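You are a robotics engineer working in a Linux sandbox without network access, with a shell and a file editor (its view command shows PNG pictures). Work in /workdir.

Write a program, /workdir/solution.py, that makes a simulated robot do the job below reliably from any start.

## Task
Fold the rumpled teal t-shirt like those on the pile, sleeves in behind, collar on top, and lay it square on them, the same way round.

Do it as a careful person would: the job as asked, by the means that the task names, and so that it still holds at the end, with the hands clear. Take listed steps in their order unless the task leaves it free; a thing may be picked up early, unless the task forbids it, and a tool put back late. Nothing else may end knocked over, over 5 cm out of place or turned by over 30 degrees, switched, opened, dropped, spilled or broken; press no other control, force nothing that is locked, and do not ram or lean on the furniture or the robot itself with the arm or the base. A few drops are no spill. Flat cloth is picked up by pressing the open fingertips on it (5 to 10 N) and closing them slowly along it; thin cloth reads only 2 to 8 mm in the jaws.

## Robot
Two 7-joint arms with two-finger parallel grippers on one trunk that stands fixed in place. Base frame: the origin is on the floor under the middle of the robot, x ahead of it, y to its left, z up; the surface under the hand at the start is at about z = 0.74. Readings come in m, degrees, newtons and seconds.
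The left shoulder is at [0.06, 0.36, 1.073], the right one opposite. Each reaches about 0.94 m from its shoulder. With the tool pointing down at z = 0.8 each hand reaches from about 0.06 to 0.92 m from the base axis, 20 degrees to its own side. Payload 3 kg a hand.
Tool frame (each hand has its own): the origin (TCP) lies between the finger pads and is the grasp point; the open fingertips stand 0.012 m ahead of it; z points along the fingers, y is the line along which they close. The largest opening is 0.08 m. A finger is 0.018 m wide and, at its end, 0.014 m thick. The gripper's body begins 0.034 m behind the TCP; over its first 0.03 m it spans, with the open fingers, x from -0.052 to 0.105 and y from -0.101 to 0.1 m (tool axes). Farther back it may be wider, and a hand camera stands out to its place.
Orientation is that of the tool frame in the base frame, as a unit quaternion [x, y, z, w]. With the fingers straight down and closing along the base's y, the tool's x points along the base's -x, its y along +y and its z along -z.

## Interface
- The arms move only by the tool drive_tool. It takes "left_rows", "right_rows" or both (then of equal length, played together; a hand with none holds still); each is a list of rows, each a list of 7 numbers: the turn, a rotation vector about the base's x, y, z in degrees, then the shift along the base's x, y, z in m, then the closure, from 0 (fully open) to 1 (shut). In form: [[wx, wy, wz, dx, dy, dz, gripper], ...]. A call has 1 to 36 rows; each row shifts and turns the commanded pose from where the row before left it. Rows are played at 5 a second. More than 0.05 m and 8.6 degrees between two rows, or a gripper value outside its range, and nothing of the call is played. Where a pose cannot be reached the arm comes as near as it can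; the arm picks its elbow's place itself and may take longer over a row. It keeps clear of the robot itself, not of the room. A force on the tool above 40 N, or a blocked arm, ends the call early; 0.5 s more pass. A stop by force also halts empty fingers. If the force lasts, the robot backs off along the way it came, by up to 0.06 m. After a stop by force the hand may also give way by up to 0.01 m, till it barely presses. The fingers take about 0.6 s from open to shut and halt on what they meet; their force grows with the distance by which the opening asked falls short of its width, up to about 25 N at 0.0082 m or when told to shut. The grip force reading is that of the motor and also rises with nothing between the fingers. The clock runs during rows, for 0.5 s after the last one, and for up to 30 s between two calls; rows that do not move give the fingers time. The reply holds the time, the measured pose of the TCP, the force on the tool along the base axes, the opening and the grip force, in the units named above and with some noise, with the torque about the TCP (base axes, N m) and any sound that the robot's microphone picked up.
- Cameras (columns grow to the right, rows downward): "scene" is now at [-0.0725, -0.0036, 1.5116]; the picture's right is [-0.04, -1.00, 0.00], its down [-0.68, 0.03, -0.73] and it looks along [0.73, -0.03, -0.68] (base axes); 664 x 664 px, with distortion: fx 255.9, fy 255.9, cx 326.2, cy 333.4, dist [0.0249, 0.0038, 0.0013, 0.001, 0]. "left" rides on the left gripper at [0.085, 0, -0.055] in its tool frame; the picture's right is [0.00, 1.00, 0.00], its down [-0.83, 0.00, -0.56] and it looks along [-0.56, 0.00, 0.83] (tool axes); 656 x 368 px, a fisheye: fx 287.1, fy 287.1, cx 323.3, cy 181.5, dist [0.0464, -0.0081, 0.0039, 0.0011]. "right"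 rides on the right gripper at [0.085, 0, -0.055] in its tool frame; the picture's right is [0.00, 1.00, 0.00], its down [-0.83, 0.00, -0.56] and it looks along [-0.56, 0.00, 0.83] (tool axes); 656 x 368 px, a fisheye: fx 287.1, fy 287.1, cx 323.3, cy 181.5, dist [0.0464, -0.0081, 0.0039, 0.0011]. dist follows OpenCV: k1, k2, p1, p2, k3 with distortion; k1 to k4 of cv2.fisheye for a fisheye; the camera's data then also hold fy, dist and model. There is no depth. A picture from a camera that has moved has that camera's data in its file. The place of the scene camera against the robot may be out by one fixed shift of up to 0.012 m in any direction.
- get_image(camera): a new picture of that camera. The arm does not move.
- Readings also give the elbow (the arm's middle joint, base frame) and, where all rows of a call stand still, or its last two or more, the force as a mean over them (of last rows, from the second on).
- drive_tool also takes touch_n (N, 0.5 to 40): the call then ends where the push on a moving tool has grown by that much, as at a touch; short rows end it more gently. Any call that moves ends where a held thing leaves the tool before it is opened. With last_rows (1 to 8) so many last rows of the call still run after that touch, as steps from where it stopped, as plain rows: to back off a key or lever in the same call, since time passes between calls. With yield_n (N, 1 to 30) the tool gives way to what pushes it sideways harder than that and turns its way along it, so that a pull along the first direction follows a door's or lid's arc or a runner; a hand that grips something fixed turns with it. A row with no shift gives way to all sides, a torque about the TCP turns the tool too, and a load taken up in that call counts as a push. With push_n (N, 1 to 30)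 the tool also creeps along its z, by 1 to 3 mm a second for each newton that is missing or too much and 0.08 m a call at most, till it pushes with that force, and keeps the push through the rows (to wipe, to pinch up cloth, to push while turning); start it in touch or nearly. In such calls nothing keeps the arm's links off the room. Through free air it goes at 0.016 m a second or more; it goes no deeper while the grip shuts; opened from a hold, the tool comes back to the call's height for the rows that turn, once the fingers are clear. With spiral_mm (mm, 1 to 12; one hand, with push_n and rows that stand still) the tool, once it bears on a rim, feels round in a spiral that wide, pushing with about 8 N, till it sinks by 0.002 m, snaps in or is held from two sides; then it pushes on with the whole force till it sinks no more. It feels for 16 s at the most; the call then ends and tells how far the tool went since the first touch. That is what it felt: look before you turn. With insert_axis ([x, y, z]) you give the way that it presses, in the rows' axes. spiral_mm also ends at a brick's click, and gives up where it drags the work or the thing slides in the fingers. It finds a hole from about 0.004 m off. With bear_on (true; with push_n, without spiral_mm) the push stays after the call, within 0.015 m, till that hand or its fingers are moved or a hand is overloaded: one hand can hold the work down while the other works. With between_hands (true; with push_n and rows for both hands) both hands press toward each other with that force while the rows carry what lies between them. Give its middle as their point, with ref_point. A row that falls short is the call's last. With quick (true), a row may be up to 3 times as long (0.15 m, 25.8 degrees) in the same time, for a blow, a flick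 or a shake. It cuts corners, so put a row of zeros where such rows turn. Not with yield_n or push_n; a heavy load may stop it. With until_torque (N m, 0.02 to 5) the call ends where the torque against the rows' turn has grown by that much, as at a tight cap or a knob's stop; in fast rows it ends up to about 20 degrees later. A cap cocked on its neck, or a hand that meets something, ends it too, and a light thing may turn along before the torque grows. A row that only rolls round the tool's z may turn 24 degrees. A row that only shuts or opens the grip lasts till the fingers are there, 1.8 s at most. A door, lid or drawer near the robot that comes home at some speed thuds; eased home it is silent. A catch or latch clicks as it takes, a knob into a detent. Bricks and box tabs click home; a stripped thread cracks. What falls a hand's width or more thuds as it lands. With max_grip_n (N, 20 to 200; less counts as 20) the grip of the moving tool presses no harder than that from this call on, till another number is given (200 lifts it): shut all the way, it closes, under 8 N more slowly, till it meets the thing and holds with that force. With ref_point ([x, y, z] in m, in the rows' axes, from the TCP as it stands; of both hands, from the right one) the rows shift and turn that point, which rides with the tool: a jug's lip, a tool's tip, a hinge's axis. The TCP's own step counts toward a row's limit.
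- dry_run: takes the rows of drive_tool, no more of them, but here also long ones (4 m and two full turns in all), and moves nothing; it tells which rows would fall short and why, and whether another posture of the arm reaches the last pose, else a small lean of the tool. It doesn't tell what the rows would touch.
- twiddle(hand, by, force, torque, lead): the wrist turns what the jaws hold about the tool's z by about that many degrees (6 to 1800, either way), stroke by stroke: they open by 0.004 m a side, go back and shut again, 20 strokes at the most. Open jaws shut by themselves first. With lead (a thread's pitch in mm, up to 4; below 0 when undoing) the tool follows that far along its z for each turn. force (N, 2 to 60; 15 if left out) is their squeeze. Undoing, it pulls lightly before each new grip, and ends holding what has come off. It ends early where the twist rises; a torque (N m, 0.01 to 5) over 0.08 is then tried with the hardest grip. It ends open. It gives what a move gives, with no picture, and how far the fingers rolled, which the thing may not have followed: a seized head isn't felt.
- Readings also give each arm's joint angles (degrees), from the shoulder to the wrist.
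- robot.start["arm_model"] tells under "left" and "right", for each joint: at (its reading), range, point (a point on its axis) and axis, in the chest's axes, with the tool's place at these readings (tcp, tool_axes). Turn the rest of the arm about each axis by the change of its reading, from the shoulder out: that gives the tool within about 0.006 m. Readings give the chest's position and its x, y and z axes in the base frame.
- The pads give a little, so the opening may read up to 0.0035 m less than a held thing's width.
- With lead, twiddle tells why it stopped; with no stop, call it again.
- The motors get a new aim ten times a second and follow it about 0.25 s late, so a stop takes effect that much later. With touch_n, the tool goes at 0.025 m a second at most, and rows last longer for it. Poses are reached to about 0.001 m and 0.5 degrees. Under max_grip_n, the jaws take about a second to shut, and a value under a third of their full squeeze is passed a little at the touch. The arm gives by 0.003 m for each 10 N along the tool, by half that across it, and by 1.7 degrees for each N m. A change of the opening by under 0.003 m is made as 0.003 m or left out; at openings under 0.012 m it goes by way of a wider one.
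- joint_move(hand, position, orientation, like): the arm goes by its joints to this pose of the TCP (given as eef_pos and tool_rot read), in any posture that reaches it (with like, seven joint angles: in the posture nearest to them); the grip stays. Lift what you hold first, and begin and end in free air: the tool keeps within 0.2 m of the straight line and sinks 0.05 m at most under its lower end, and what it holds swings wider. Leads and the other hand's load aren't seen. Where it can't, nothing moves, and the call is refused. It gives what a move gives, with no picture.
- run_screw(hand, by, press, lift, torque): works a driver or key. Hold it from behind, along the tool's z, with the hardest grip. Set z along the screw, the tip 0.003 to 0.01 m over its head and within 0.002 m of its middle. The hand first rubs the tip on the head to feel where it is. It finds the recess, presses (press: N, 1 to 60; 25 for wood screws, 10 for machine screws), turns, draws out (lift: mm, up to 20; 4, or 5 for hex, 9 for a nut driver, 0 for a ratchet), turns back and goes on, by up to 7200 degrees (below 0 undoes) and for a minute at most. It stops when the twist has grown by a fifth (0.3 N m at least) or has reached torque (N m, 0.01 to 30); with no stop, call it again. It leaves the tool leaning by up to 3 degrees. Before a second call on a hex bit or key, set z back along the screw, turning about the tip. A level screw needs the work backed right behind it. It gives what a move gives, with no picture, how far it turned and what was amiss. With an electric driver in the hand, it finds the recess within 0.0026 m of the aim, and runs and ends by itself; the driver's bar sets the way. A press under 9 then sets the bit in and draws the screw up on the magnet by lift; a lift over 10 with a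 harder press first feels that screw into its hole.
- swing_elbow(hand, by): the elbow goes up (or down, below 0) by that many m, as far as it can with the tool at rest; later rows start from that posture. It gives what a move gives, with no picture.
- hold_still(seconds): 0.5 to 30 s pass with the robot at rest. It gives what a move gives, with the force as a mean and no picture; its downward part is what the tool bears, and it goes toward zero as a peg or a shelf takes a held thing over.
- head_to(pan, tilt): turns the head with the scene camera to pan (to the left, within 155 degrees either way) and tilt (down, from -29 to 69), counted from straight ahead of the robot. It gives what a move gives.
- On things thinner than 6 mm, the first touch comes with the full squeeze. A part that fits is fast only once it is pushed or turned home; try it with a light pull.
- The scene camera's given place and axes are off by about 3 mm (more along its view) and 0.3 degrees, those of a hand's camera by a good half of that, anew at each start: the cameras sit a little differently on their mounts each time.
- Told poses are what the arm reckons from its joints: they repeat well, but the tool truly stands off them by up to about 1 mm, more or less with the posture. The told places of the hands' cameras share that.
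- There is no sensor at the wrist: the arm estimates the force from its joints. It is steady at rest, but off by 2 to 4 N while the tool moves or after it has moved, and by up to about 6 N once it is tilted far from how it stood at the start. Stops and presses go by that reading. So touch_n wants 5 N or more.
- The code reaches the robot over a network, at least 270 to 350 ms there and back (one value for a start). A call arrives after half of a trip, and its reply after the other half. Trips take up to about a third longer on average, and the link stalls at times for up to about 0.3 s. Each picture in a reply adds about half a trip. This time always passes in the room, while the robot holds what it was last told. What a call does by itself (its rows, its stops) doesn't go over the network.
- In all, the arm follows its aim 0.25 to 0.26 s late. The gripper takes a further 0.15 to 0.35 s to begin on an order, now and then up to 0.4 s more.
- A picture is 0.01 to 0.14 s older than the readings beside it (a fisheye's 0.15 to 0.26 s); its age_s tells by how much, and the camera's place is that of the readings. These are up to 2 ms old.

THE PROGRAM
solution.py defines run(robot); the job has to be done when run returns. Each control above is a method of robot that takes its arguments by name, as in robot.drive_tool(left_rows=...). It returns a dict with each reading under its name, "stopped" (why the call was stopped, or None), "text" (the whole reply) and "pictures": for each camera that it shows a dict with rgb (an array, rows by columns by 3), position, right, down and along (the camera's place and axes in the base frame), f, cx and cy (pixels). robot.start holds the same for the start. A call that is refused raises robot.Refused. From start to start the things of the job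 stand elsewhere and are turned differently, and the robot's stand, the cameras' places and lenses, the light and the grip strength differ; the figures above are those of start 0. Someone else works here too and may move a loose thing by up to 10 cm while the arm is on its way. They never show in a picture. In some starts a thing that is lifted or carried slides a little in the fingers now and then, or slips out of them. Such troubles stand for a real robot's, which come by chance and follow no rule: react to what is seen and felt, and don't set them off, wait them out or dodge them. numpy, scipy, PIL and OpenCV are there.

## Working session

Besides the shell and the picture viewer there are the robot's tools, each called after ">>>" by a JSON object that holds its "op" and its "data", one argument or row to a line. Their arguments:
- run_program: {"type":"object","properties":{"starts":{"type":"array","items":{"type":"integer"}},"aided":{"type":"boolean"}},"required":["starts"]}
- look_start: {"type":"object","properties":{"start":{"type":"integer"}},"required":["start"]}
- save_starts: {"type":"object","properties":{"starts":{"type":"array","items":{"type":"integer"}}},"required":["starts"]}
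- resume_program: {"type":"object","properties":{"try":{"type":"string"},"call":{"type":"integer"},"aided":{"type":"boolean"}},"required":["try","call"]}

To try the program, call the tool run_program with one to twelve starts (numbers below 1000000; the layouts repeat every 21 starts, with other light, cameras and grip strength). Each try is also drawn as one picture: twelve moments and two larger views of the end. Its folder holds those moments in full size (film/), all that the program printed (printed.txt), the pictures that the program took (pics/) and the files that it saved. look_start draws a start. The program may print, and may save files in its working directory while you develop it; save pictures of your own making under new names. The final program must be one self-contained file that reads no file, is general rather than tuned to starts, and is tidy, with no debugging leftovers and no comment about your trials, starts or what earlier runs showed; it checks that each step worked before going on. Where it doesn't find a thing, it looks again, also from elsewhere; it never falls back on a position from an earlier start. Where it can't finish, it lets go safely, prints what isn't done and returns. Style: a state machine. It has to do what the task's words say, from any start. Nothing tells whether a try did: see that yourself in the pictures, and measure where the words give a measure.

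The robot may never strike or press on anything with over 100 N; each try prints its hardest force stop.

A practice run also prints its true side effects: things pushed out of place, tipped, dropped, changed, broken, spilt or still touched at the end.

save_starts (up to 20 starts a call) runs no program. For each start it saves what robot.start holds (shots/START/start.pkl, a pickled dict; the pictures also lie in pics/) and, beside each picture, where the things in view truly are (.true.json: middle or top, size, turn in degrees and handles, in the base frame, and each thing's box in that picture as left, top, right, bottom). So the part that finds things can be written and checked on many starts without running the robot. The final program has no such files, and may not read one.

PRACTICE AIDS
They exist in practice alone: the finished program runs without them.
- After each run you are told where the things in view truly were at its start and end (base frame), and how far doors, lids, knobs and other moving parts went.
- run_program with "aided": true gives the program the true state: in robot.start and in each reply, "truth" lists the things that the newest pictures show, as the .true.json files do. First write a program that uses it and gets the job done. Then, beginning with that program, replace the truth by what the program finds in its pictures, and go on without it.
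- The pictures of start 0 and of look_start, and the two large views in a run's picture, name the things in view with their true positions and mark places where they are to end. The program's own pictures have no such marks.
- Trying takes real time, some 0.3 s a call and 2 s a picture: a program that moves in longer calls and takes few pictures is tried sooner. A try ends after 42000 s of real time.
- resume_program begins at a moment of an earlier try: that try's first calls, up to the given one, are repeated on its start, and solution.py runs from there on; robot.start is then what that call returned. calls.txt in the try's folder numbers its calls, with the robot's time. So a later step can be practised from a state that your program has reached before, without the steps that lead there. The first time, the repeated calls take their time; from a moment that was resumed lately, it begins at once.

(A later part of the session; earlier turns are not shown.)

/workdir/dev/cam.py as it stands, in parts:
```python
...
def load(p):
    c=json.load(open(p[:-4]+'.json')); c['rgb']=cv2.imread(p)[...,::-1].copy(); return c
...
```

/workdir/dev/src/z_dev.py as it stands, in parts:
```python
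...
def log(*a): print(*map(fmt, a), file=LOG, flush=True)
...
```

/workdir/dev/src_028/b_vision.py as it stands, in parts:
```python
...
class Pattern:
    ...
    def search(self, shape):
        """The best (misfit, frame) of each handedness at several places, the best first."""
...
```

View /workdir/dev/o.png

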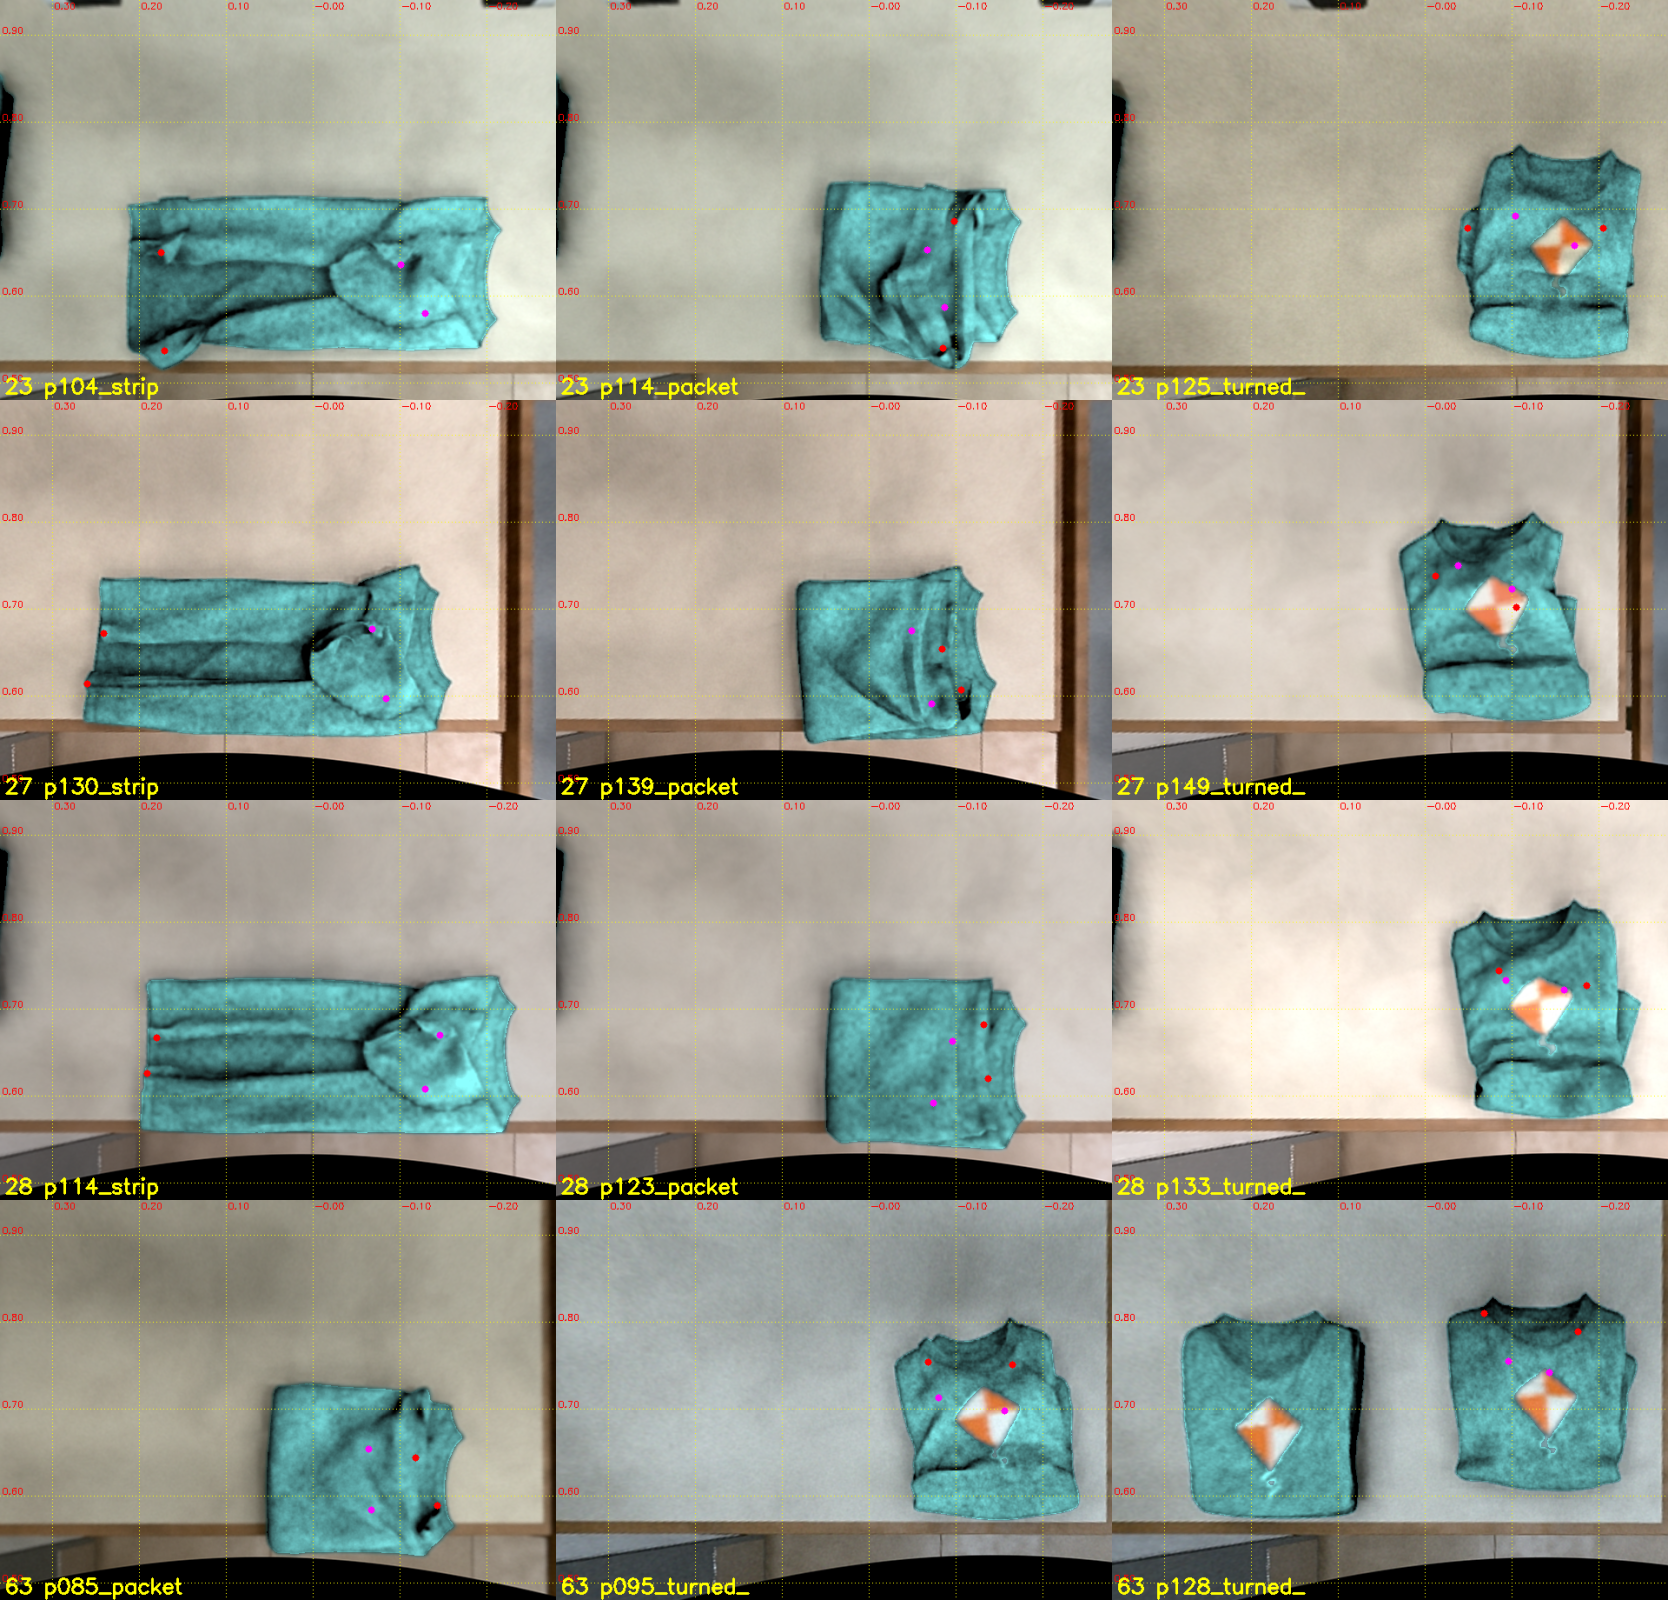

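```bash
cd /workdir/runs; cat > ../dev/skew.py <<'E'
import re,sys,glob,numpy as np
for run in sys.argv[1:]:
  for d in sorted(glob.glob(f'/workdir/runs/{run}_start*')):
    L=open(d+'/log.txt').read().split('\n'); st=None; box=None; c=None
    for i,l in enumerate(L):
        if l.startswith('state'): 
            if l.split()[1] in('turn_over','take_back','lay_on_pile'): st=l.split()[1]
        if l.startswith('carry'): c=l; cs=st; pb=box
        if l.startswith('box'):
            box=l
            if c and cs in('turn_over','take_back'):
                A=[np.array(eval(x)) for x in re.findall(r'\[.*?\]',c)]; w=l.split(); p=pb.split()
                mk=L[i+1] if L[i+1].startswith('mark') else ''
                print(d[-11:].replace('_start',':'),cs[:6],'dg',c.split()[1],'pk',p[2],p[3],'L',p[7],'| 1stL',A[2][[0,1,2,4,5]].round(2).tolist(),'R',A[3][[0,4,5]].round(2).tolist(),'foot',A[4].tolist(),'->',w[2],'ax',w[3],'L',w[7],'wv',w[9][:6],'sk',w[11],mk[5:])
            c=None
E
python3 ../dev/skew.py 027 028 | sed 's/, /,/g'
```

```text
027:11 turn_o dg 0 pk [0.644,0.055] -92.26 L 0.2167 | 1stL [0.85,-0.07,0.97,30.11,-33.55] R [0.85,6.44,20.22] foot [0.592,-0.15] -> [0.586,-0.149] ax 2.089 L 0.225 wv 0.0086 sk 4.571 [-0.006,0.015]
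027:12 turn_o dg 0 pk [0.632,0.046] -94.02 L 0.215 | 1stL [0.79,-0.01,0.96,4.24,-22.1] R [0.8,-0.64,19.66] foot [0.542,-0.09] -> [0.519,-0.099] ax 8.982 L 0.2345 wv 0.0073 sk 1.364 [0.006,-0.001]
027:13 turn_o dg 0 pk [0.634,0.048] -94.67 L 0.2218 | 1stL [0.8,-0.07,0.97,16.0,-26.17] R [0.81,4.39,19.84] foot [0.544,-0.15] -> [0.538,-0.145] ax 2.548 L 0.2198 wv 0.0095 sk 2.77 [-0.002,0.006]
027:14 turn_o dg 0 pk [0.63,0.048] -93.11 L 0.2139 | 1stL [0.8,-0.07,0.96,12.68,-27.37] R [0.8,-0.59,19.69] foot [0.544,-0.15] -> [0.52,-0.149] ax 5.613 L 0.2227 wv 0.0057 sk -1.544 [-0.005,0.002]
027:15 turn_o dg 0 pk [0.63,0.055] -90.73 L 0.2135 | 1stL [0.79,-0.07,0.96,12.55,-24.22] R [0.8,4.36,19.83] foot [0.54,-0.15] -> [0.516,-0.148] ax 2.361 L 0.222 wv 0.0062 sk 5.837 [-0.006,0.01]
027:16 turn_o dg 0 pk [0.642,0.044] -91.11 L 0.212 | 1stL [0.84,-0.06,0.96,25.33,-33.56] R [0.85,5.25,20.8] foot [0.592,-0.142] -> [0.58,-0.142] ax 8.746 L 0.2153 wv 0.0100 sk 7.745 [-0.001,0.001]
027:17 turn_o dg 0 pk [0.628,0.053] -92.28 L 0.2184 | 1stL [0.8,-0.07,0.97,14.31,-25.17] R [0.8,4.36,19.83] foot [0.544,-0.15] -> [0.548,-0.146] ax 1.687 L 0.2046 wv 0.0044 sk 2.03 [-0.007,0.007]
027:18 turn_o dg 0 pk [0.627,0.051] -90.96 L 0.2168 | 1stL [0.8,-0.02,0.97,5.98,-23.05] R [0.8,-0.63,19.67] foot [0.544,-0.096] -> [0.53,-0.096] ax 8.151 L 0.2122 wv 0.0058 sk 6.404 [-0.002,0.008]
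027:19 turn_o dg 0 pk [0.628,0.05] -91.62 L 0.2152 | 1stL [0.8,-0.02,0.96,7.35,-21.04] R [0.8,4.44,19.85] foot [0.544,-0.096] -> [0.531,-0.097] ax 2.542 L 0.2029 wv 0.0039 sk 1.37 [-0.006,0.009]
027:21 turn_o dg 0 pk [0.644,0.052] -92.43 L 0.2119 | 1stL [0.84,-0.06,0.96,26.85,-31.51] R [0.85,4.31,19.81] foot [0.594,-0.142] -> [0.568,-0.138] ax 2.352 L 0.2154 wv 0.0057 sk 3.063 [-0.002,0.006]
027:22 turn_o dg 0 pk [0.632,0.051] -92.47 L 0.2129 | 1stL [0.79,-0.02,0.96,4.1,-22.09] R [0.8,-0.52,19.73] foot [0.54,-0.096] -> [0.51,-0.1] ax 4.845 L 0.2269 wv 0.0036 sk 5.902 [-0.005,0.01]
028:23 turn_o dg 0 pk [0.641,0.055] -97.24 L 0.2258 | 1stL [0.81,-0.07,0.98,16.18,-29.22] R [0.82,-0.54,19.72] foot [0.544,-0.15] -> [0.534,-0.138] ax -3.12 L 0.2355 wv 0.0146 sk 2.147 [0.005,-0.011]
028:23 turn_o dg 0 pk [0.627,0.045] -92.04 L 0.2242 | 1stL [0.81,-0.07,0.97,16.15,-29.26] R [0.81,-0.54,19.72] foot [0.544,-0.15] -> [0.544,-0.142] ax 0.5855 L 0.2034 wv 0.0064 sk 4.279 [-0.006,0.006]
028:23 take_b dg 0 pk [0.544,-0.142] 0.5004 L 0.2032 | 1stL [0.79,-0.07,0.95,9.17,-25.35] R [0.79,-0.54,19.72] foot [0.544,-0.15] -> [0.546,-0.152] ax 3.025 L 0.2192 wv 0.0071 sk 7.016 [-0.011,0.005]
028:24 turn_o dg 0 pk [0.623,0.057] -91.48 L 0.225 | 1stL [0.81,-0.02,0.98,7.81,-23.91] R [0.81,-0.64,19.66] foot [0.54,-0.092] -> [0.53,-0.094] ax 3.738 L 0.2379 wv 0.0037 sk 1.128 [0.003,-0.0]
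028:24 take_b dg 0 pk [0.53,-0.094] 3.864 L 0.238 | 1stL [0.82,-0.01,0.99,11.44,-25.6] R [0.82,1.29,20.19] foot [0.54,-0.092] -> [0.573,-0.087] ax 4.185 L 0.2297 wv 0.0025 sk 2.315 [-0.007,-0.004]
028:25 turn_o dg 0 pk [0.627,0.049] -93 L 0.2154 | 1stL [0.79,-0.01,0.96,4.25,-22.12] R [0.8,-0.66,19.66] foot [0.536,-0.096] -> [0.523,-0.103] ax 2.602 L 0.2163 wv 0.0043 sk 2.119 [-0.002,0.012]
028:26 turn_o dg 0 pk [0.615,0.043] -90.07 L 0.2201 | 1stL [0.8,-0.06,0.97,11.14,-26.25] R [0.8,-0.68,19.64] foot [0.538,-0.142] -> [0.545,-0.145] ax 3.319 L 0.2101 wv 0.0060 sk -4.879 [-0.006,0.003]
028:26 take_b dg 0 pk [0.545,-0.146] 3.486 L 0.2103 | 1stL [0.79,-0.05,0.96,7.66,-24.28] R [0.8,-0.68,19.64] foot [0.538,-0.142] -> [0.546,-0.14] ax 1.176 L 0.2285 wv 0.0028 sk 1.063 [-0.008,0.001]
028:26 take_b dg 0 pk [0.546,-0.14] 1.176 L 0.2285 | 1stL [0.81,-0.06,0.98,14.64,-28.18] R [0.81,-0.68,19.64] foot [0.538,-0.142] -> [0.568,-0.13] ax -3.812 L 0.2222 wv 0.0032 sk -1.566 [-0.014,-0.004]
028:27 turn_o dg 0 pk [0.637,0.081] -86.44 L 0.2183 | 1stL [0.85,-0.01,0.97,22.26,-30.47] R [0.86,9.15,22.24] foot [0.592,-0.09] -> [0.574,-0.104] ax 13.23 L 0.2402 wv 0.0346 sk 14.04 [0.01,-0.007]
028:28 turn_o dg 0 pk [0.642,0.048] -91.85 L 0.2251 | 1stL [0.86,-0.07,0.98,35.89,-39.21] R [0.86,9.22,21.45] foot [0.592,-0.15] -> [0.578,-0.154] ax 8.023 L 0.2409 wv 0.0170 sk 6.02 [0.008,0.006]
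028:29 turn_o dg 0 pk [0.622,0.048] -93.36 L 0.2183 | 1stL [0.8,-0.07,0.97,14.58,-28.35] R [0.81,-0.7,19.63] foot [0.544,-0.15] -> [0.518,-0.144] ax 0.4359 L 0.2239 wv 0.0067 sk 2.76 [-0.001,0.009]
028:30 turn_o dg 0 pk [0.62,0.051] -91.85 L 0.2179 | 1stL [0.8,-0.07,0.97,12.68,-27.31] R [0.8,-0.56,19.71] foot [0.538,-0.15] -> [0.513,-0.157] ax 2.995 L 0.2244 wv 0.0045 sk 1.19 [0.001,0.005]
028:43 turn_o dg 0 pk [0.626,0.045] -92.83 L 0.2108 | 1stL [0.79,-0.01,0.96,4.19,-22.1] R [0.8,-0.6,19.69] foot [0.542,-0.092] -> [0.521,-0.095] ax 2.541 L 0.226 wv 0.0069 sk 1.776 [-0.004,0.001]
028:44 turn_o dg 0 pk [0.625,0.054] -93.25 L 0.2187 | 1stL [0.8,-0.07,0.97,12.6,-27.29] R [0.8,-0.49,19.75] foot [0.54,-0.15] -> [0.517,-0.149] ax 2.136 L 0.2306 wv 0.0036 sk 0.6975 [-0.001,0.007]
028:63 turn_o dg 0 pk [0.633,0.052] -91.94 L 0.2177 | 1stL [0.85,-0.05,0.97,25.46,-33.36] R [0.85,5.24,20.78] foot [0.588,-0.14] -> [0.575,-0.152] ax 8.642 L 0.2235 wv 0.0068 sk 8.12 [0.004,-0.0]
028:63 take_b dg 0 pk [0.575,-0.152] 8.612 L 0.2235 | 1stL [0.85,-0.06,0.97,29.02,-35.17] R [0.86,7.2,21.16] foot [0.588,-0.14] -> [0.609,-0.134] ax 0.9532 L 0.2207 wv 0.0087 sk 3.296 [-0.011,-0.003]
```

```bash
cd /workdir/dev; for k in 23 24 25 26 29 30 43 44 63; do grep -E "^(lay )" ../runs/028_start$k/log.txt | sed "s/^/$k /"; done; python3 laid.py 028 23,24,25,26,29,30,43,44,63 5 380 | cut -c1-170
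```

```text
23 lay overhang 0.02775 error [-0.005,0.005] ext [-0.139,-0.091] [0.108,0.1]
23 lay overhang 0.006979 error [-0.005,0.003] ext [-0.118,-0.091] [0.106,0.097]
24 lay overhang 0.01373 error [-0.016,-0.002] ext [-0.126,-0.095] [0.109,0.097]
24 lay overhang 0.01161 error [-0.013,0.001] ext [-0.111,-0.097] [0.105,0.105]
25 lay overhang 0.006603 error [-0.007,-0.002] ext [-0.118,-0.101] [0.112,0.099]
26 lay overhang 0.02037 error [-0.008,-0.005] ext [-0.132,-0.095] [0.102,0.097]
26 lay overhang 0.01093 error [-0.007,-0.007] ext [-0.11,-0.104] [0.114,0.092]
26 lay overhang 0.01093 error [-0.01,-0.002] ext [-0.111,-0.104] [0.104,0.1]
29 lay overhang 0.003774 error [-0.004,0.002] ext [-0.111,-0.095] [0.115,0.096]
30 lay overhang 0.006468 error [-0.014,0.003] ext [-0.115,-0.088] [0.101,0.099]
43 lay overhang 0.004972 error [-0.013,0.0] ext [-0.11,-0.095] [0.101,0.098]
44 lay overhang 0.001554 error [-0.007,-0.003] ext [-0.109,-0.09] [0.113,0.092]
63 lay overhang 0.01178 error [-0.008,-0.001] ext [-0.11,-0.103] [0.11,0.104]
23 corners [[-0.137, -0.07], [0.078, -0.088], [0.094, 0.097], [-0.116, 0.085]] neck [0.101, 0.007] hem [[0.056, 0.064], [0.011, -0.032]] top 0.821
23 corners [[-0.114, -0.075], [0.085, -0.089], [0.09, 0.099], [-0.108, 0.087]] neck [0.098, 0.01] hem [[0.055, 0.06], [0.015, -0.032]] top 0.83
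24 corners [[-0.12, -0.083], [0.093, -0.087], [0.087, 0.101], [-0.113, 0.087]] neck [0.102, -0.009] hem [[0.058, 0.048], [0.045, -0.014]] top 0.824
24 corners [[-0.099, -0.088], [0.091, -0.092], [0.083, 0.104], [-0.102, 0.082]] neck [0.097, -0.003] hem [[0.062, 0.049], [0.051, 0.003]] top 0.82
25 corners [[0.08, -0.098], [0.101, 0.082], [-0.095, 0.094], [-0.114, -0.083]] neck [0.102, 0.0] hem [[0.078, 0.016], [0.057, -0.049]] top 0.818
26 corners [[-0.118, -0.09], [0.081, -0.09], [0.093, 0.081], [-0.117, 0.081]] neck [0.095, 0.001] hem [[0.036, 0.062], [0.02, -0.055]] top 0.831
26 corners [[0.081, -0.105], [0.096, 0.089], [-0.092, 0.087], [-0.097, -0.089]] neck [0.105, -0.009] hem [[0.074, 0.059], [0.03, -0.038]] top 0.825
26 corners [[-0.096, -0.093], [0.076, -0.106], [0.08, 0.099], [-0.093, 0.084]] neck [0.096, -0.006] hem [[0.067, 0.078], [0.042, -0.014]] top 0.824
29 corners [[-0.102, -0.075], [0.102, -0.079], [0.105, 0.089], [-0.092, 0.09]] neck [0.107, 0.01] hem [[0.081, 0.014], [0.072, -0.045]] top 0.82
30 corners [[-0.103, -0.086], [0.086, -0.081], [0.086, 0.095], [-0.103, 0.09]] neck [0.094, 0.019] hem [[0.068, 0.036], [0.038, -0.027]] top 0.829
43 corners [[-0.099, -0.092], [0.086, -0.087], [0.087, 0.09], [-0.096, 0.086]] neck [0.094, 0.002] hem [[0.072, 0.051], [0.074, -0.034]] top 0.833
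44 corners [[-0.101, -0.087], [0.099, -0.086], [0.094, 0.093], [-0.1, 0.088]] neck [0.106, 0.004] hem [[0.075, 0.03], [0.062, -0.013]] top 0.823
63 corners [[-0.103, -0.08], [0.095, -0.089], [0.096, 0.088], [-0.091, 0.101]] neck [0.103, 0.0] hem [[0.085, 0.058], [0.057, -0.039]] top 0.825
13
```

View /workdir/dev/o.png

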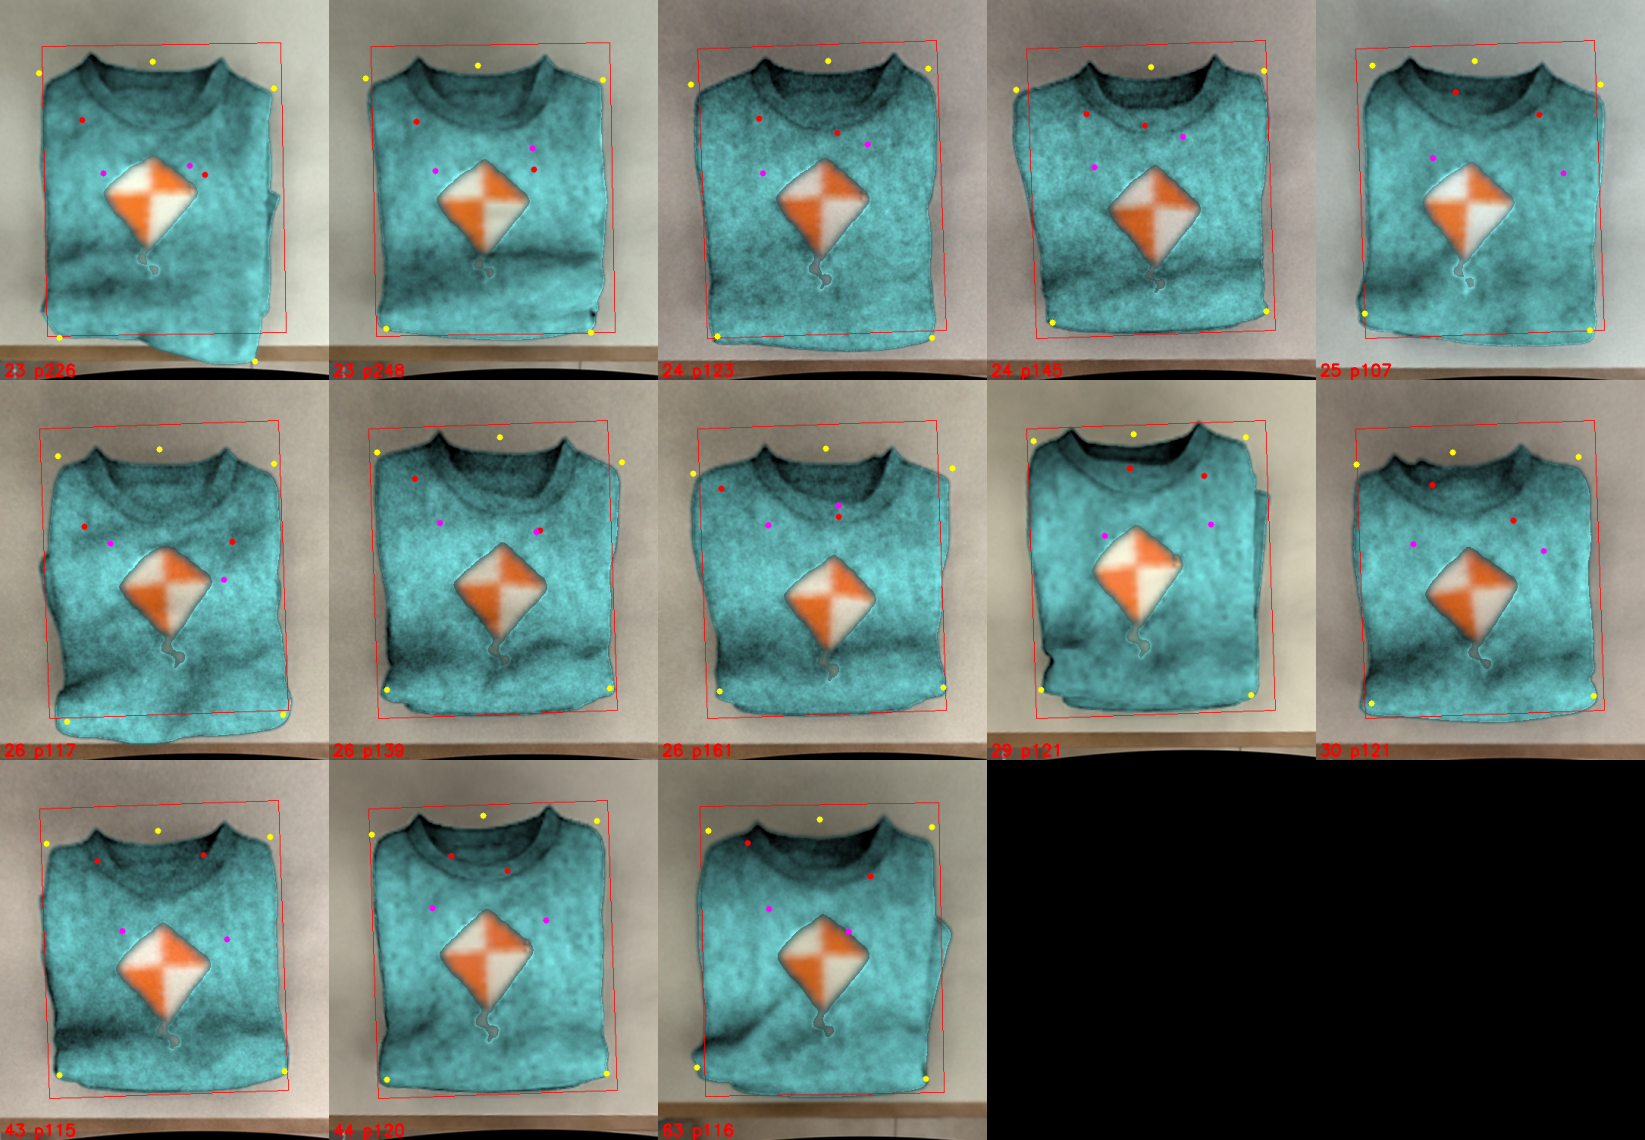

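```bash
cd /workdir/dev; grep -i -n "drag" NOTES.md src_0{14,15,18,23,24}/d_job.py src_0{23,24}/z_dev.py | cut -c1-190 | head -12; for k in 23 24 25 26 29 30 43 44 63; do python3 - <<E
import json,glob,re
out=[]
for f in sorted(glob.glob('/workdir/runs/028_start$k/p[0-9]*.json')):
    if re.search('packet|turned_right|check_lay_left',f):
        for o in json.load(open(f))['truth']:
            if 'lies_open' in o: out.append('%s %.3f'%(f.split('/')[-1][5:9],o['top_z']-(0.782 if 'check' in f else 0.74)))
print($k,*out)
E
done; grep -E "^one side" ../runs/028_start*/log.txt | cut -c20-140 | sed 's/.log.txt:one side//'; python3 top.py 028 4 400 27:74 27:98 27:122 28:82 23:71 23:96 31:70 31:94 31:118 31:178 31:202 27:199
```

```text
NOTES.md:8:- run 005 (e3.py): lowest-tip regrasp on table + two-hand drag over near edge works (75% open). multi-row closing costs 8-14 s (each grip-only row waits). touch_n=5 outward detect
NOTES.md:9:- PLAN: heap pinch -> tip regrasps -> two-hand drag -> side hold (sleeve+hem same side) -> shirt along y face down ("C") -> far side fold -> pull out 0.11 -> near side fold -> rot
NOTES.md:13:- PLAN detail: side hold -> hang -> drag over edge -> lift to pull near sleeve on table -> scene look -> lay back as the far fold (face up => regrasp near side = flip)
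src_014/d_job.py:12:PACKET_DRAG = 0.025
src_014/d_job.py:435:        over = end + (box.length + PACKET_DRAG) * pile.axis
src_015/d_job.py:17:PACKET_DRAG = 0.025
src_015/d_job.py:432:        over = end + (hang + PACKET_DRAG - 0.01) * pile.axis
src_018/d_job.py:17:PACKET_DRAG = 0.02
src_018/d_job.py:199:        turn += [on_fold(end + (drop + PACKET_DRAG) * axis, level + drop + 0.025, goal, span, PACKET_LEAN) | {'step': 0.03}]
src_023/d_job.py:31:PACKET_DRAG = 0.005
src_023/d_job.py:315:        for drag in PACKET_DRAG - np.arange(4) * 0.01:
src_023/d_job.py:316:            first = on_fold(end + (drop + drag) * axis, level + drop + 0.025, goal, span, PACKET_LEAN)
23 pack 0.058 turn 0.043 pack 0.053 turn 0.066 turn 0.066 chec 0.039 turn 0.054 chec 0.048
24 pack 0.036 turn 0.044 turn 0.044 chec 0.042 turn 0.033 chec 0.038
25 pack 0.036 turn 0.046 turn 0.046 chec 0.036
26 pack 0.043 turn 0.067 turn 0.067 chec 0.049 turn 0.042 chec 0.043 turn 0.038 chec 0.042
29 pack 0.039 turn 0.050 turn 0.050 chec 0.038
30 pack 0.042 turn 0.044 turn 0.044 chec 0.047
43 pack 0.040 turn 0.044 turn 0.044 chec 0.051
44 pack 0.038 turn 0.042 turn 0.042 chec 0.041
63 pack 0.043 turn 0.045 turn 0.045 chec 0.043 turn 0.040
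 misfit 0.006062 crease 0.002883 -0.02432 wavy 0.004171 hem [0.137,0.414] cuff [0.244,0.116] origin [0.7
 misfit 0.005237 crease 0.003148 0.0029 wavy 0.006144 hem [0.138,0.432] cuff [0.246,0.108] origin [0.778
 misfit 0.00539 crease 0.005299 0.01141 wavy 0.009443 hem [0.143,0.44] cuff [0.243,0.109] origin [0.771,
 misfit 0.004213 crease 0.01884 0.02147 wavy 0.005891 hem [0.141,0.438] cuff [0.25,0.106] origin [0.755,
 misfit 0.005629 crease 0.002022 0.01836 wavy 0.00803 hem [0.111,0.435] cuff [0.247,0.117] origin [0.777
 misfit 0.006787 crease -0.01934 0.03802 wavy 0.00692 hem [0.092,0.433] cuff [0.239,0.125] origin [0.849
 misfit 0.00705 crease -0.01079 0.03161 wavy 0.006096 hem [0.092,0.429] cuff [0.241,0.122] origin [0.839
 misfit 0.006421 crease 0.005885 -0.01313 wavy 0.01535 hem [0.149,0.438] cuff [0.237,0.107] origin [0.81
 misfit 0.006061 crease -0.002566 0.03337 wavy 0.006327 hem [0.104,0.436] cuff [0.245,0.12] origin [0.83
 misfit 0.005462 crease -0.001227 0.0141 wavy 0.007542 hem [0.13,0.442] cuff [0.245,0.112] origin [0.823
 misfit 0.003189 crease 0.002502 0.008122 wavy 0.002484 hem [0.15,0.431] cuff [0.251,0.113] origin [0.77
 misfit 0.004101 crease 0.005692 0.007257 wavy 0.00381 hem [0.142,0.434] cuff [0.251,0.109] origin [0.77
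 misfit 0.005407 crease 0.02065 -0.01248 wavy 0.007319 hem [0.147,0.435] cuff [0.244,0.111] origin [0.77
 misfit 0.00452 crease 0.004036 0.003703 wavy 0.006662 hem [0.146,0.437] cuff [0.247,0.109] origin [0.77
 misfit 0.004564 crease 0.004594 0.004116 wavy 0.007061 hem [0.148,0.435] cuff [0.249,0.107] origin [0.7
 misfit 0.005049 crease 0.0004393 -0.007676 wavy 0.003687 hem [0.135,0.434] cuff [0.248,0.113] origin [0
12
```

View /workdir/dev/o.png

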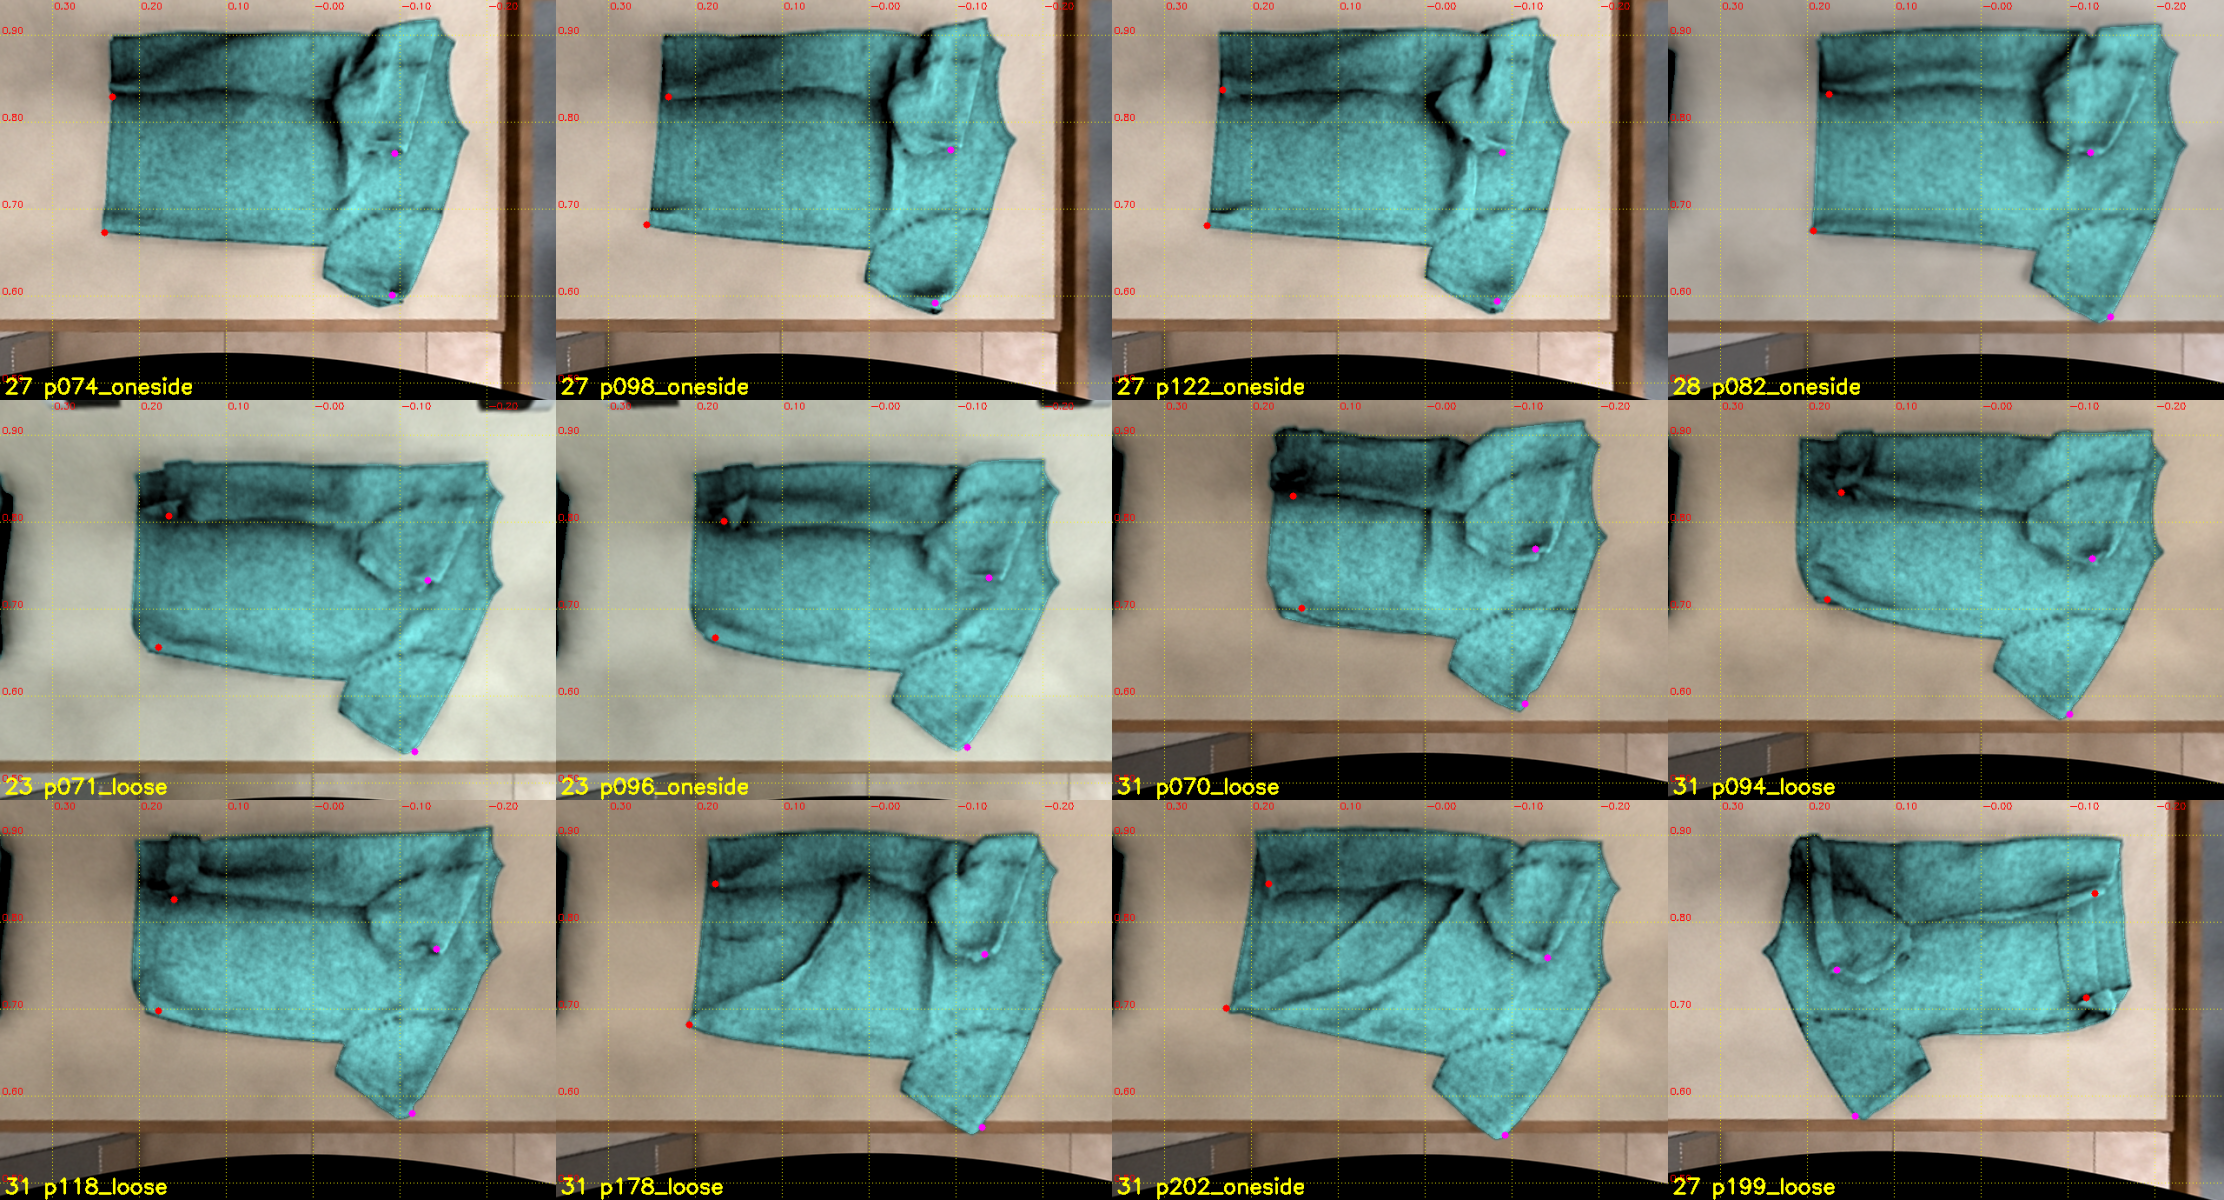

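```bash
cd /workdir/dev; cat > ruck.py <<'E'
import re,sys,glob,json,numpy as np
rows=[]
for run in sys.argv[1:]:
  for d in sorted(glob.glob(f'/workdir/runs/{run}_start*')):
    L=open(d+'/log.txt').read().split('\n'); pic=None; tr=None; pend=None; st=None
    for l in L:
        if l.startswith('mat'): near,right=eval(l.split()[1])
        if l.startswith('state'): st=l.split()[1]
        m=re.search(r'pic (p\d+_\w+_left)',l)
        if m:
            T=[o for o in json.load(open(f'{d}/{m.group(1)}.json'))['truth'] if 'lies_open' in o]
            if not T: continue
            T=T[0]
            if pend and pend[0].split()[2:4]==['right','False']:
                A=[np.array(eval(x)) for x in re.findall(r'\[.*?\]',pend[0])]; O=np.array(pend[1]['own_corners'])[:,:2]
                H=O[:2][np.argmin(O[:2,0])]; C=O[2:][np.argmin(O[2:,0])]
                N=np.array(T['own_corners'])[:,:2]; hn,hf=N[:2][np.argsort(N[:2,0])]; cn,cf=N[2:][np.argsort(N[2:,0])]; nk=np.array(T['neck'][:2])
                r=[near,right,*(A[1][:2]-C),*(A[0][:2]-H),np.linalg.norm(A[0][:2]-A[1][:2]),hf[1]-nk[1],hn[1]-nk[1],hf[1]-cf[1],cf[1]-nk[1],T['top_z']-0.74]
                rows.append(r); print(d[-11:].replace('_start',':').replace('/',''),m.group(1)[:4],' '.join('%4.0f'%(1000*v) for v in r),'yaw',A[0][3].round(),A[1][3].round())
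            pend=None; pic=T
        if l.startswith('try') and st=='take_side': tr=l
        if l.startswith('face up'): pend=(tr,pic)
R=np.array(rows); print('near right cuffdx cuffdy hemdx hemdy dist | farlen nearlen hem-cuff cuff-neck top'); print(np.round(np.corrcoef(R.T)[7],2)); print(np.round(R.mean(0)*1000),np.round(R.std(0)*1000))
E
python3 ruck.py 027 028 | sort -k10 -n | cut -c1-100
```

```text
near right cuffdx cuffdy hemdx hemdy dist | farlen nearlen hem-cuff cuff-neck top
[-0.03 -0.03  0.01  0.13 -0.13 -0.04 -0.38  1.    0.87  0.09  0.94 -0.67]
027:17 p059  524 -324   14    9    5  -16  329  339  370  311   28   38 yaw -99.0 81.0
027:20 p055  572 -224   13    9   13  -22  327  341  351  326   15   42 yaw -98.0 82.0
028:28 p094  572 -322   14   13   14  -14  329  344  357  320   24   51 yaw -94.0 86.0
027:19 p055  524 -226   15    9    4  -17  324  351  374  309   42   41 yaw -99.0 81.0
028:24 p062  520 -222    9   -1    9  -18  330  358  373  312   46   40 yaw -102.0 78.0
028:30 p059  518 -324    3    4    8  -18  332  361  376  309   52   39 yaw -101.0 79.0
027:12 p062  522 -220   15   12    7  -15  322  368  379  323   45   43 yaw -99.0 81.0
027:14 p058  524 -324   15    8   17  -13  318  375  382  321   54   45 yaw -101.0 79.0
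028:23 p096  524 -318   11   10    4    4  314  375  386  304   71   37 yaw -101.0 79.0
027:13 p060  524 -318   16    9   13  -21  324  380  398  322   58   38 yaw -101.0 79.0
028:27 p122  572 -220   17   12   12  -19  324  380  398  322   58   34 yaw -95.0 85.0
027:12 p086  522 -220   15   12   13  -15  332  381  394  319   62   40 yaw -96.0 84.0
028:27 p098  572 -220   18   13   17  -15  329  383  408  325   58   41 yaw -93.0 87.0
028:27 p110  572 -220    8    4   14  -19  322  386  397  310   76   46 yaw -96.0 84.0
027:18 p072  524 -226   18    7   12  -19  322  387  406  318   69   39 yaw -97.0 83.0
028:31 p202  570 -320   13   11    0  -16  323  388  436  321   67   28 yaw -99.0 81.0
028:63 p056  568 -270   10   12   -3  -12  322  391  416  318   73   48 yaw -100.0 80.0
028:27 p074  572 -220   18   15    9  -15  325  392  402  325   67   38 yaw -98.0 82.0
027:12 p074  522 -220    9    4   10  -14  322  394  415  311   83   30 yaw -93.0 87.0
027:15 p070  520 -326   13    9   13  -15  328  395  425  321   74   32 yaw -100.0 80.0
028:28 p082  572 -322    5    6    6  -12  327  395  412  301   94   35 yaw -93.0 87.0
027:11 p070  572 -322   15   14   16  -13  326  396  431  314   82   28 yaw -98.0 82.0
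028:24 p074  520 -222   16    9   12  -16  323  396  417  313   83   33 yaw -95.0 85.0
028:27 p086  572 -220    9    7   17  -14  321  396  395  318   78   43 yaw -94.0 86.0
028:27 p062  572 -220   13   11   11  -18  324  397  424  306   91   34 yaw -98.0 82.0
028:31 p190  570 -320   13   12   11  -19  327  397  414  321   76   33 yaw -99.0 81.0
027:18 p084  524 -226   13    9   16  -21  327  398  413  319   79   31 yaw -94.0 86.0
027:13 p072  524 -318   18   12   14  -20  320  399  414  325   74   33 yaw -95.0 85.0
027:14 p070  524 -324   14    8    6   -9  324  399  398  321   78   34 yaw -97.0 83.0
027:15 p058  520 -326   12    9   11  -21  327  399  425  309   90   38 yaw -103.0 77.0
027:17 p071  524 -324   17   12    8  -14  326  400  413  321   79   36 yaw -98.0 82.0
028:25 p059  516 -226    7    5   10  -13  331  400  425  312   88   23 yaw -92.0 88.0
028:26 p069  518 -272   13   11    0   -6  319  400  420  316   84   32 yaw -97.0 83.0
027:12 p098  522 -220   11    6   17  -16  316  401  408  310   91   34 yaw -94.0 86.0
028:23 p176  524 -318   11    6   11  -20  322  401  396  316   85   36 yaw -103.0 77.0
028:28 p106  572 -322    6    3   14  -13  321  401  419  311   90   34 yaw -96.0 84.0
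028:29 p059  524 -322   16    6   -6  -17  321  401  424  308   93   34 yaw -102.0 78.0
027:16 p088  572 -272   17   12    7  -17  321  402  411  326   76   35 yaw -94.0 86.0
027:20 p067  572 -224    8   -2   14  -22  318  402  426  313   89   27 yaw -94.0 86.0
027:11 p058  572 -322    8   13   12  -16  326  403  422  320   83   28 yaw -104.0 76.0
027:21 p112  574 -272   15   13    8  -15  322  403  416  318   85   27 yaw -93.0 87.0
027:22 p067  520 -226   16   11   12  -18  322  404  420  321   83   31 yaw -95.0 85.0
027:22 p055  520 -226   12    7    4  -19  329  405  423  313   92   26 yaw -98.0 82.0
028:25 p047  516 -226    9    9   -2  -15  326  405  409  316   89   38 yaw -97.0 83.0
028:63 p068  568 -270   16   11   -1  -16  319  405  420  320   85   27 yaw -100.0 80.0
028:28 p070  572 -322   15   13    4  -14  323  406  416  322   84   31 yaw -102.0 78.0
028:44 p058  520 -320    8   11   12  -18  318  407  422  310   97   27 yaw -97.0 83.0
028:44 p070  520 -320   13   15    9  -13  324  407  417  322   85   29 yaw -95.0 85.0
[ 541. -272.   13.    9.    9.  -16.  324.  392.  407.  317.   75.   34.] [24. 47.  4.  4.  6.  4.  
028:43 p055  522 -222   13   11    0  -18  315  408  415  330   78   34 yaw -97.0 83.0
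027:16 p076  572 -272   16   12    9  -20  317  410  416  323   87   30 yaw -101.0 79.0
027:19 p067  524 -226   16   11    6  -18  322  410  415  322   88   27 yaw -96.0 84.0
028:30 p071  518 -324   10    9   14  -19  324  410  422  317   93   23 yaw -92.0 88.0
028:29 p071  524 -322   16   11    2  -16  320  411  418  317   94   24 yaw -97.0 83.0
028:43 p067  522 -222   13   10    4  -19  323  414  420  318   96   26 yaw -93.0 87.0
```

```bash
cd /workdir/dev; python3 top.py 028 4 330 31:34 31:46 31:58 31:82 23:34 23:47 23:59 23:84 27:175 27:187 28:161 28:181; grep -E "^sides" ../runs/028_start31/log.txt | head -6; grep -E "^(sides|try|dry)" ../runs/028_start28/log.txt | tail -22 | cut -c1-200 | awk 'NR<8 || NR>18'
```

```text
12
sides ()
sides (([0.562,0.126] [0.844,0.272] True))
sides (([0.563,-0.074] [0.698,0.154] False))
sides (([0.586,-0.092] [0.682,0.19] False) ([0.68,0.188] [0.586,-0.096] False))
sides (([0.585,-0.108] [0.696,0.166] False) ([0.913,-0.178] [0.904,0.168] True))
sides (([0.581,-0.087] [0.708,0.204] False))
sides (([0.87,-0.22] [0.574,-0.132] False))
try 71.71 right True [0.584,-0.122,0.755,-13.54,18.472,-4.448,0.035] [0.87,-0.202,0.755,1.46,18.994,0.484,0.035] 0.1539
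dry c162 left hand would fall short: row 5, 6, 7 (row 5: the arm would meet the other arm; short by 0.031 m and 3.0 degrees; another posture of the arm reaches the last pose)
try 74.89 right True [0.584,-0.122,0.755,1.46,18.994,0.484,0.035] [0.87,-0.202,0.755,16.46,18.221,5.384,0.035] 0.1486
dry c163 left hand would fall short: row 5, 6, 7 (row 5: the arm would meet the other arm; short by 0.021 m and 2.0 degrees; another posture of the arm reaches the last pose)
try 75.17 right True [0.584,-0.122,0.755,1.46,9.997,0.255,0.035] [0.87,-0.202,0.755,16.46,18.221,5.384,0.035] 0.1437
dry c164 left hand would fall short: row 5, 6, 7 (row 5: the arm would meet the other arm; short by 0.021 m and 1.0 degrees; another posture of the arm reaches the last pose)
sides (([0.904,-0.135] [0.898,0.18] False))
sides (([0.594,0.146] [0.852,0.266] False))
try 30.08 right True [0.854,0.252,0.755,-135.381,9.965,9.833,0.035] [0.606,0.132,0.755,44.619,13.524,13.345,0.035] 0.1783
sides (([0.562,-0.112] [0.702,0.216] True))
```

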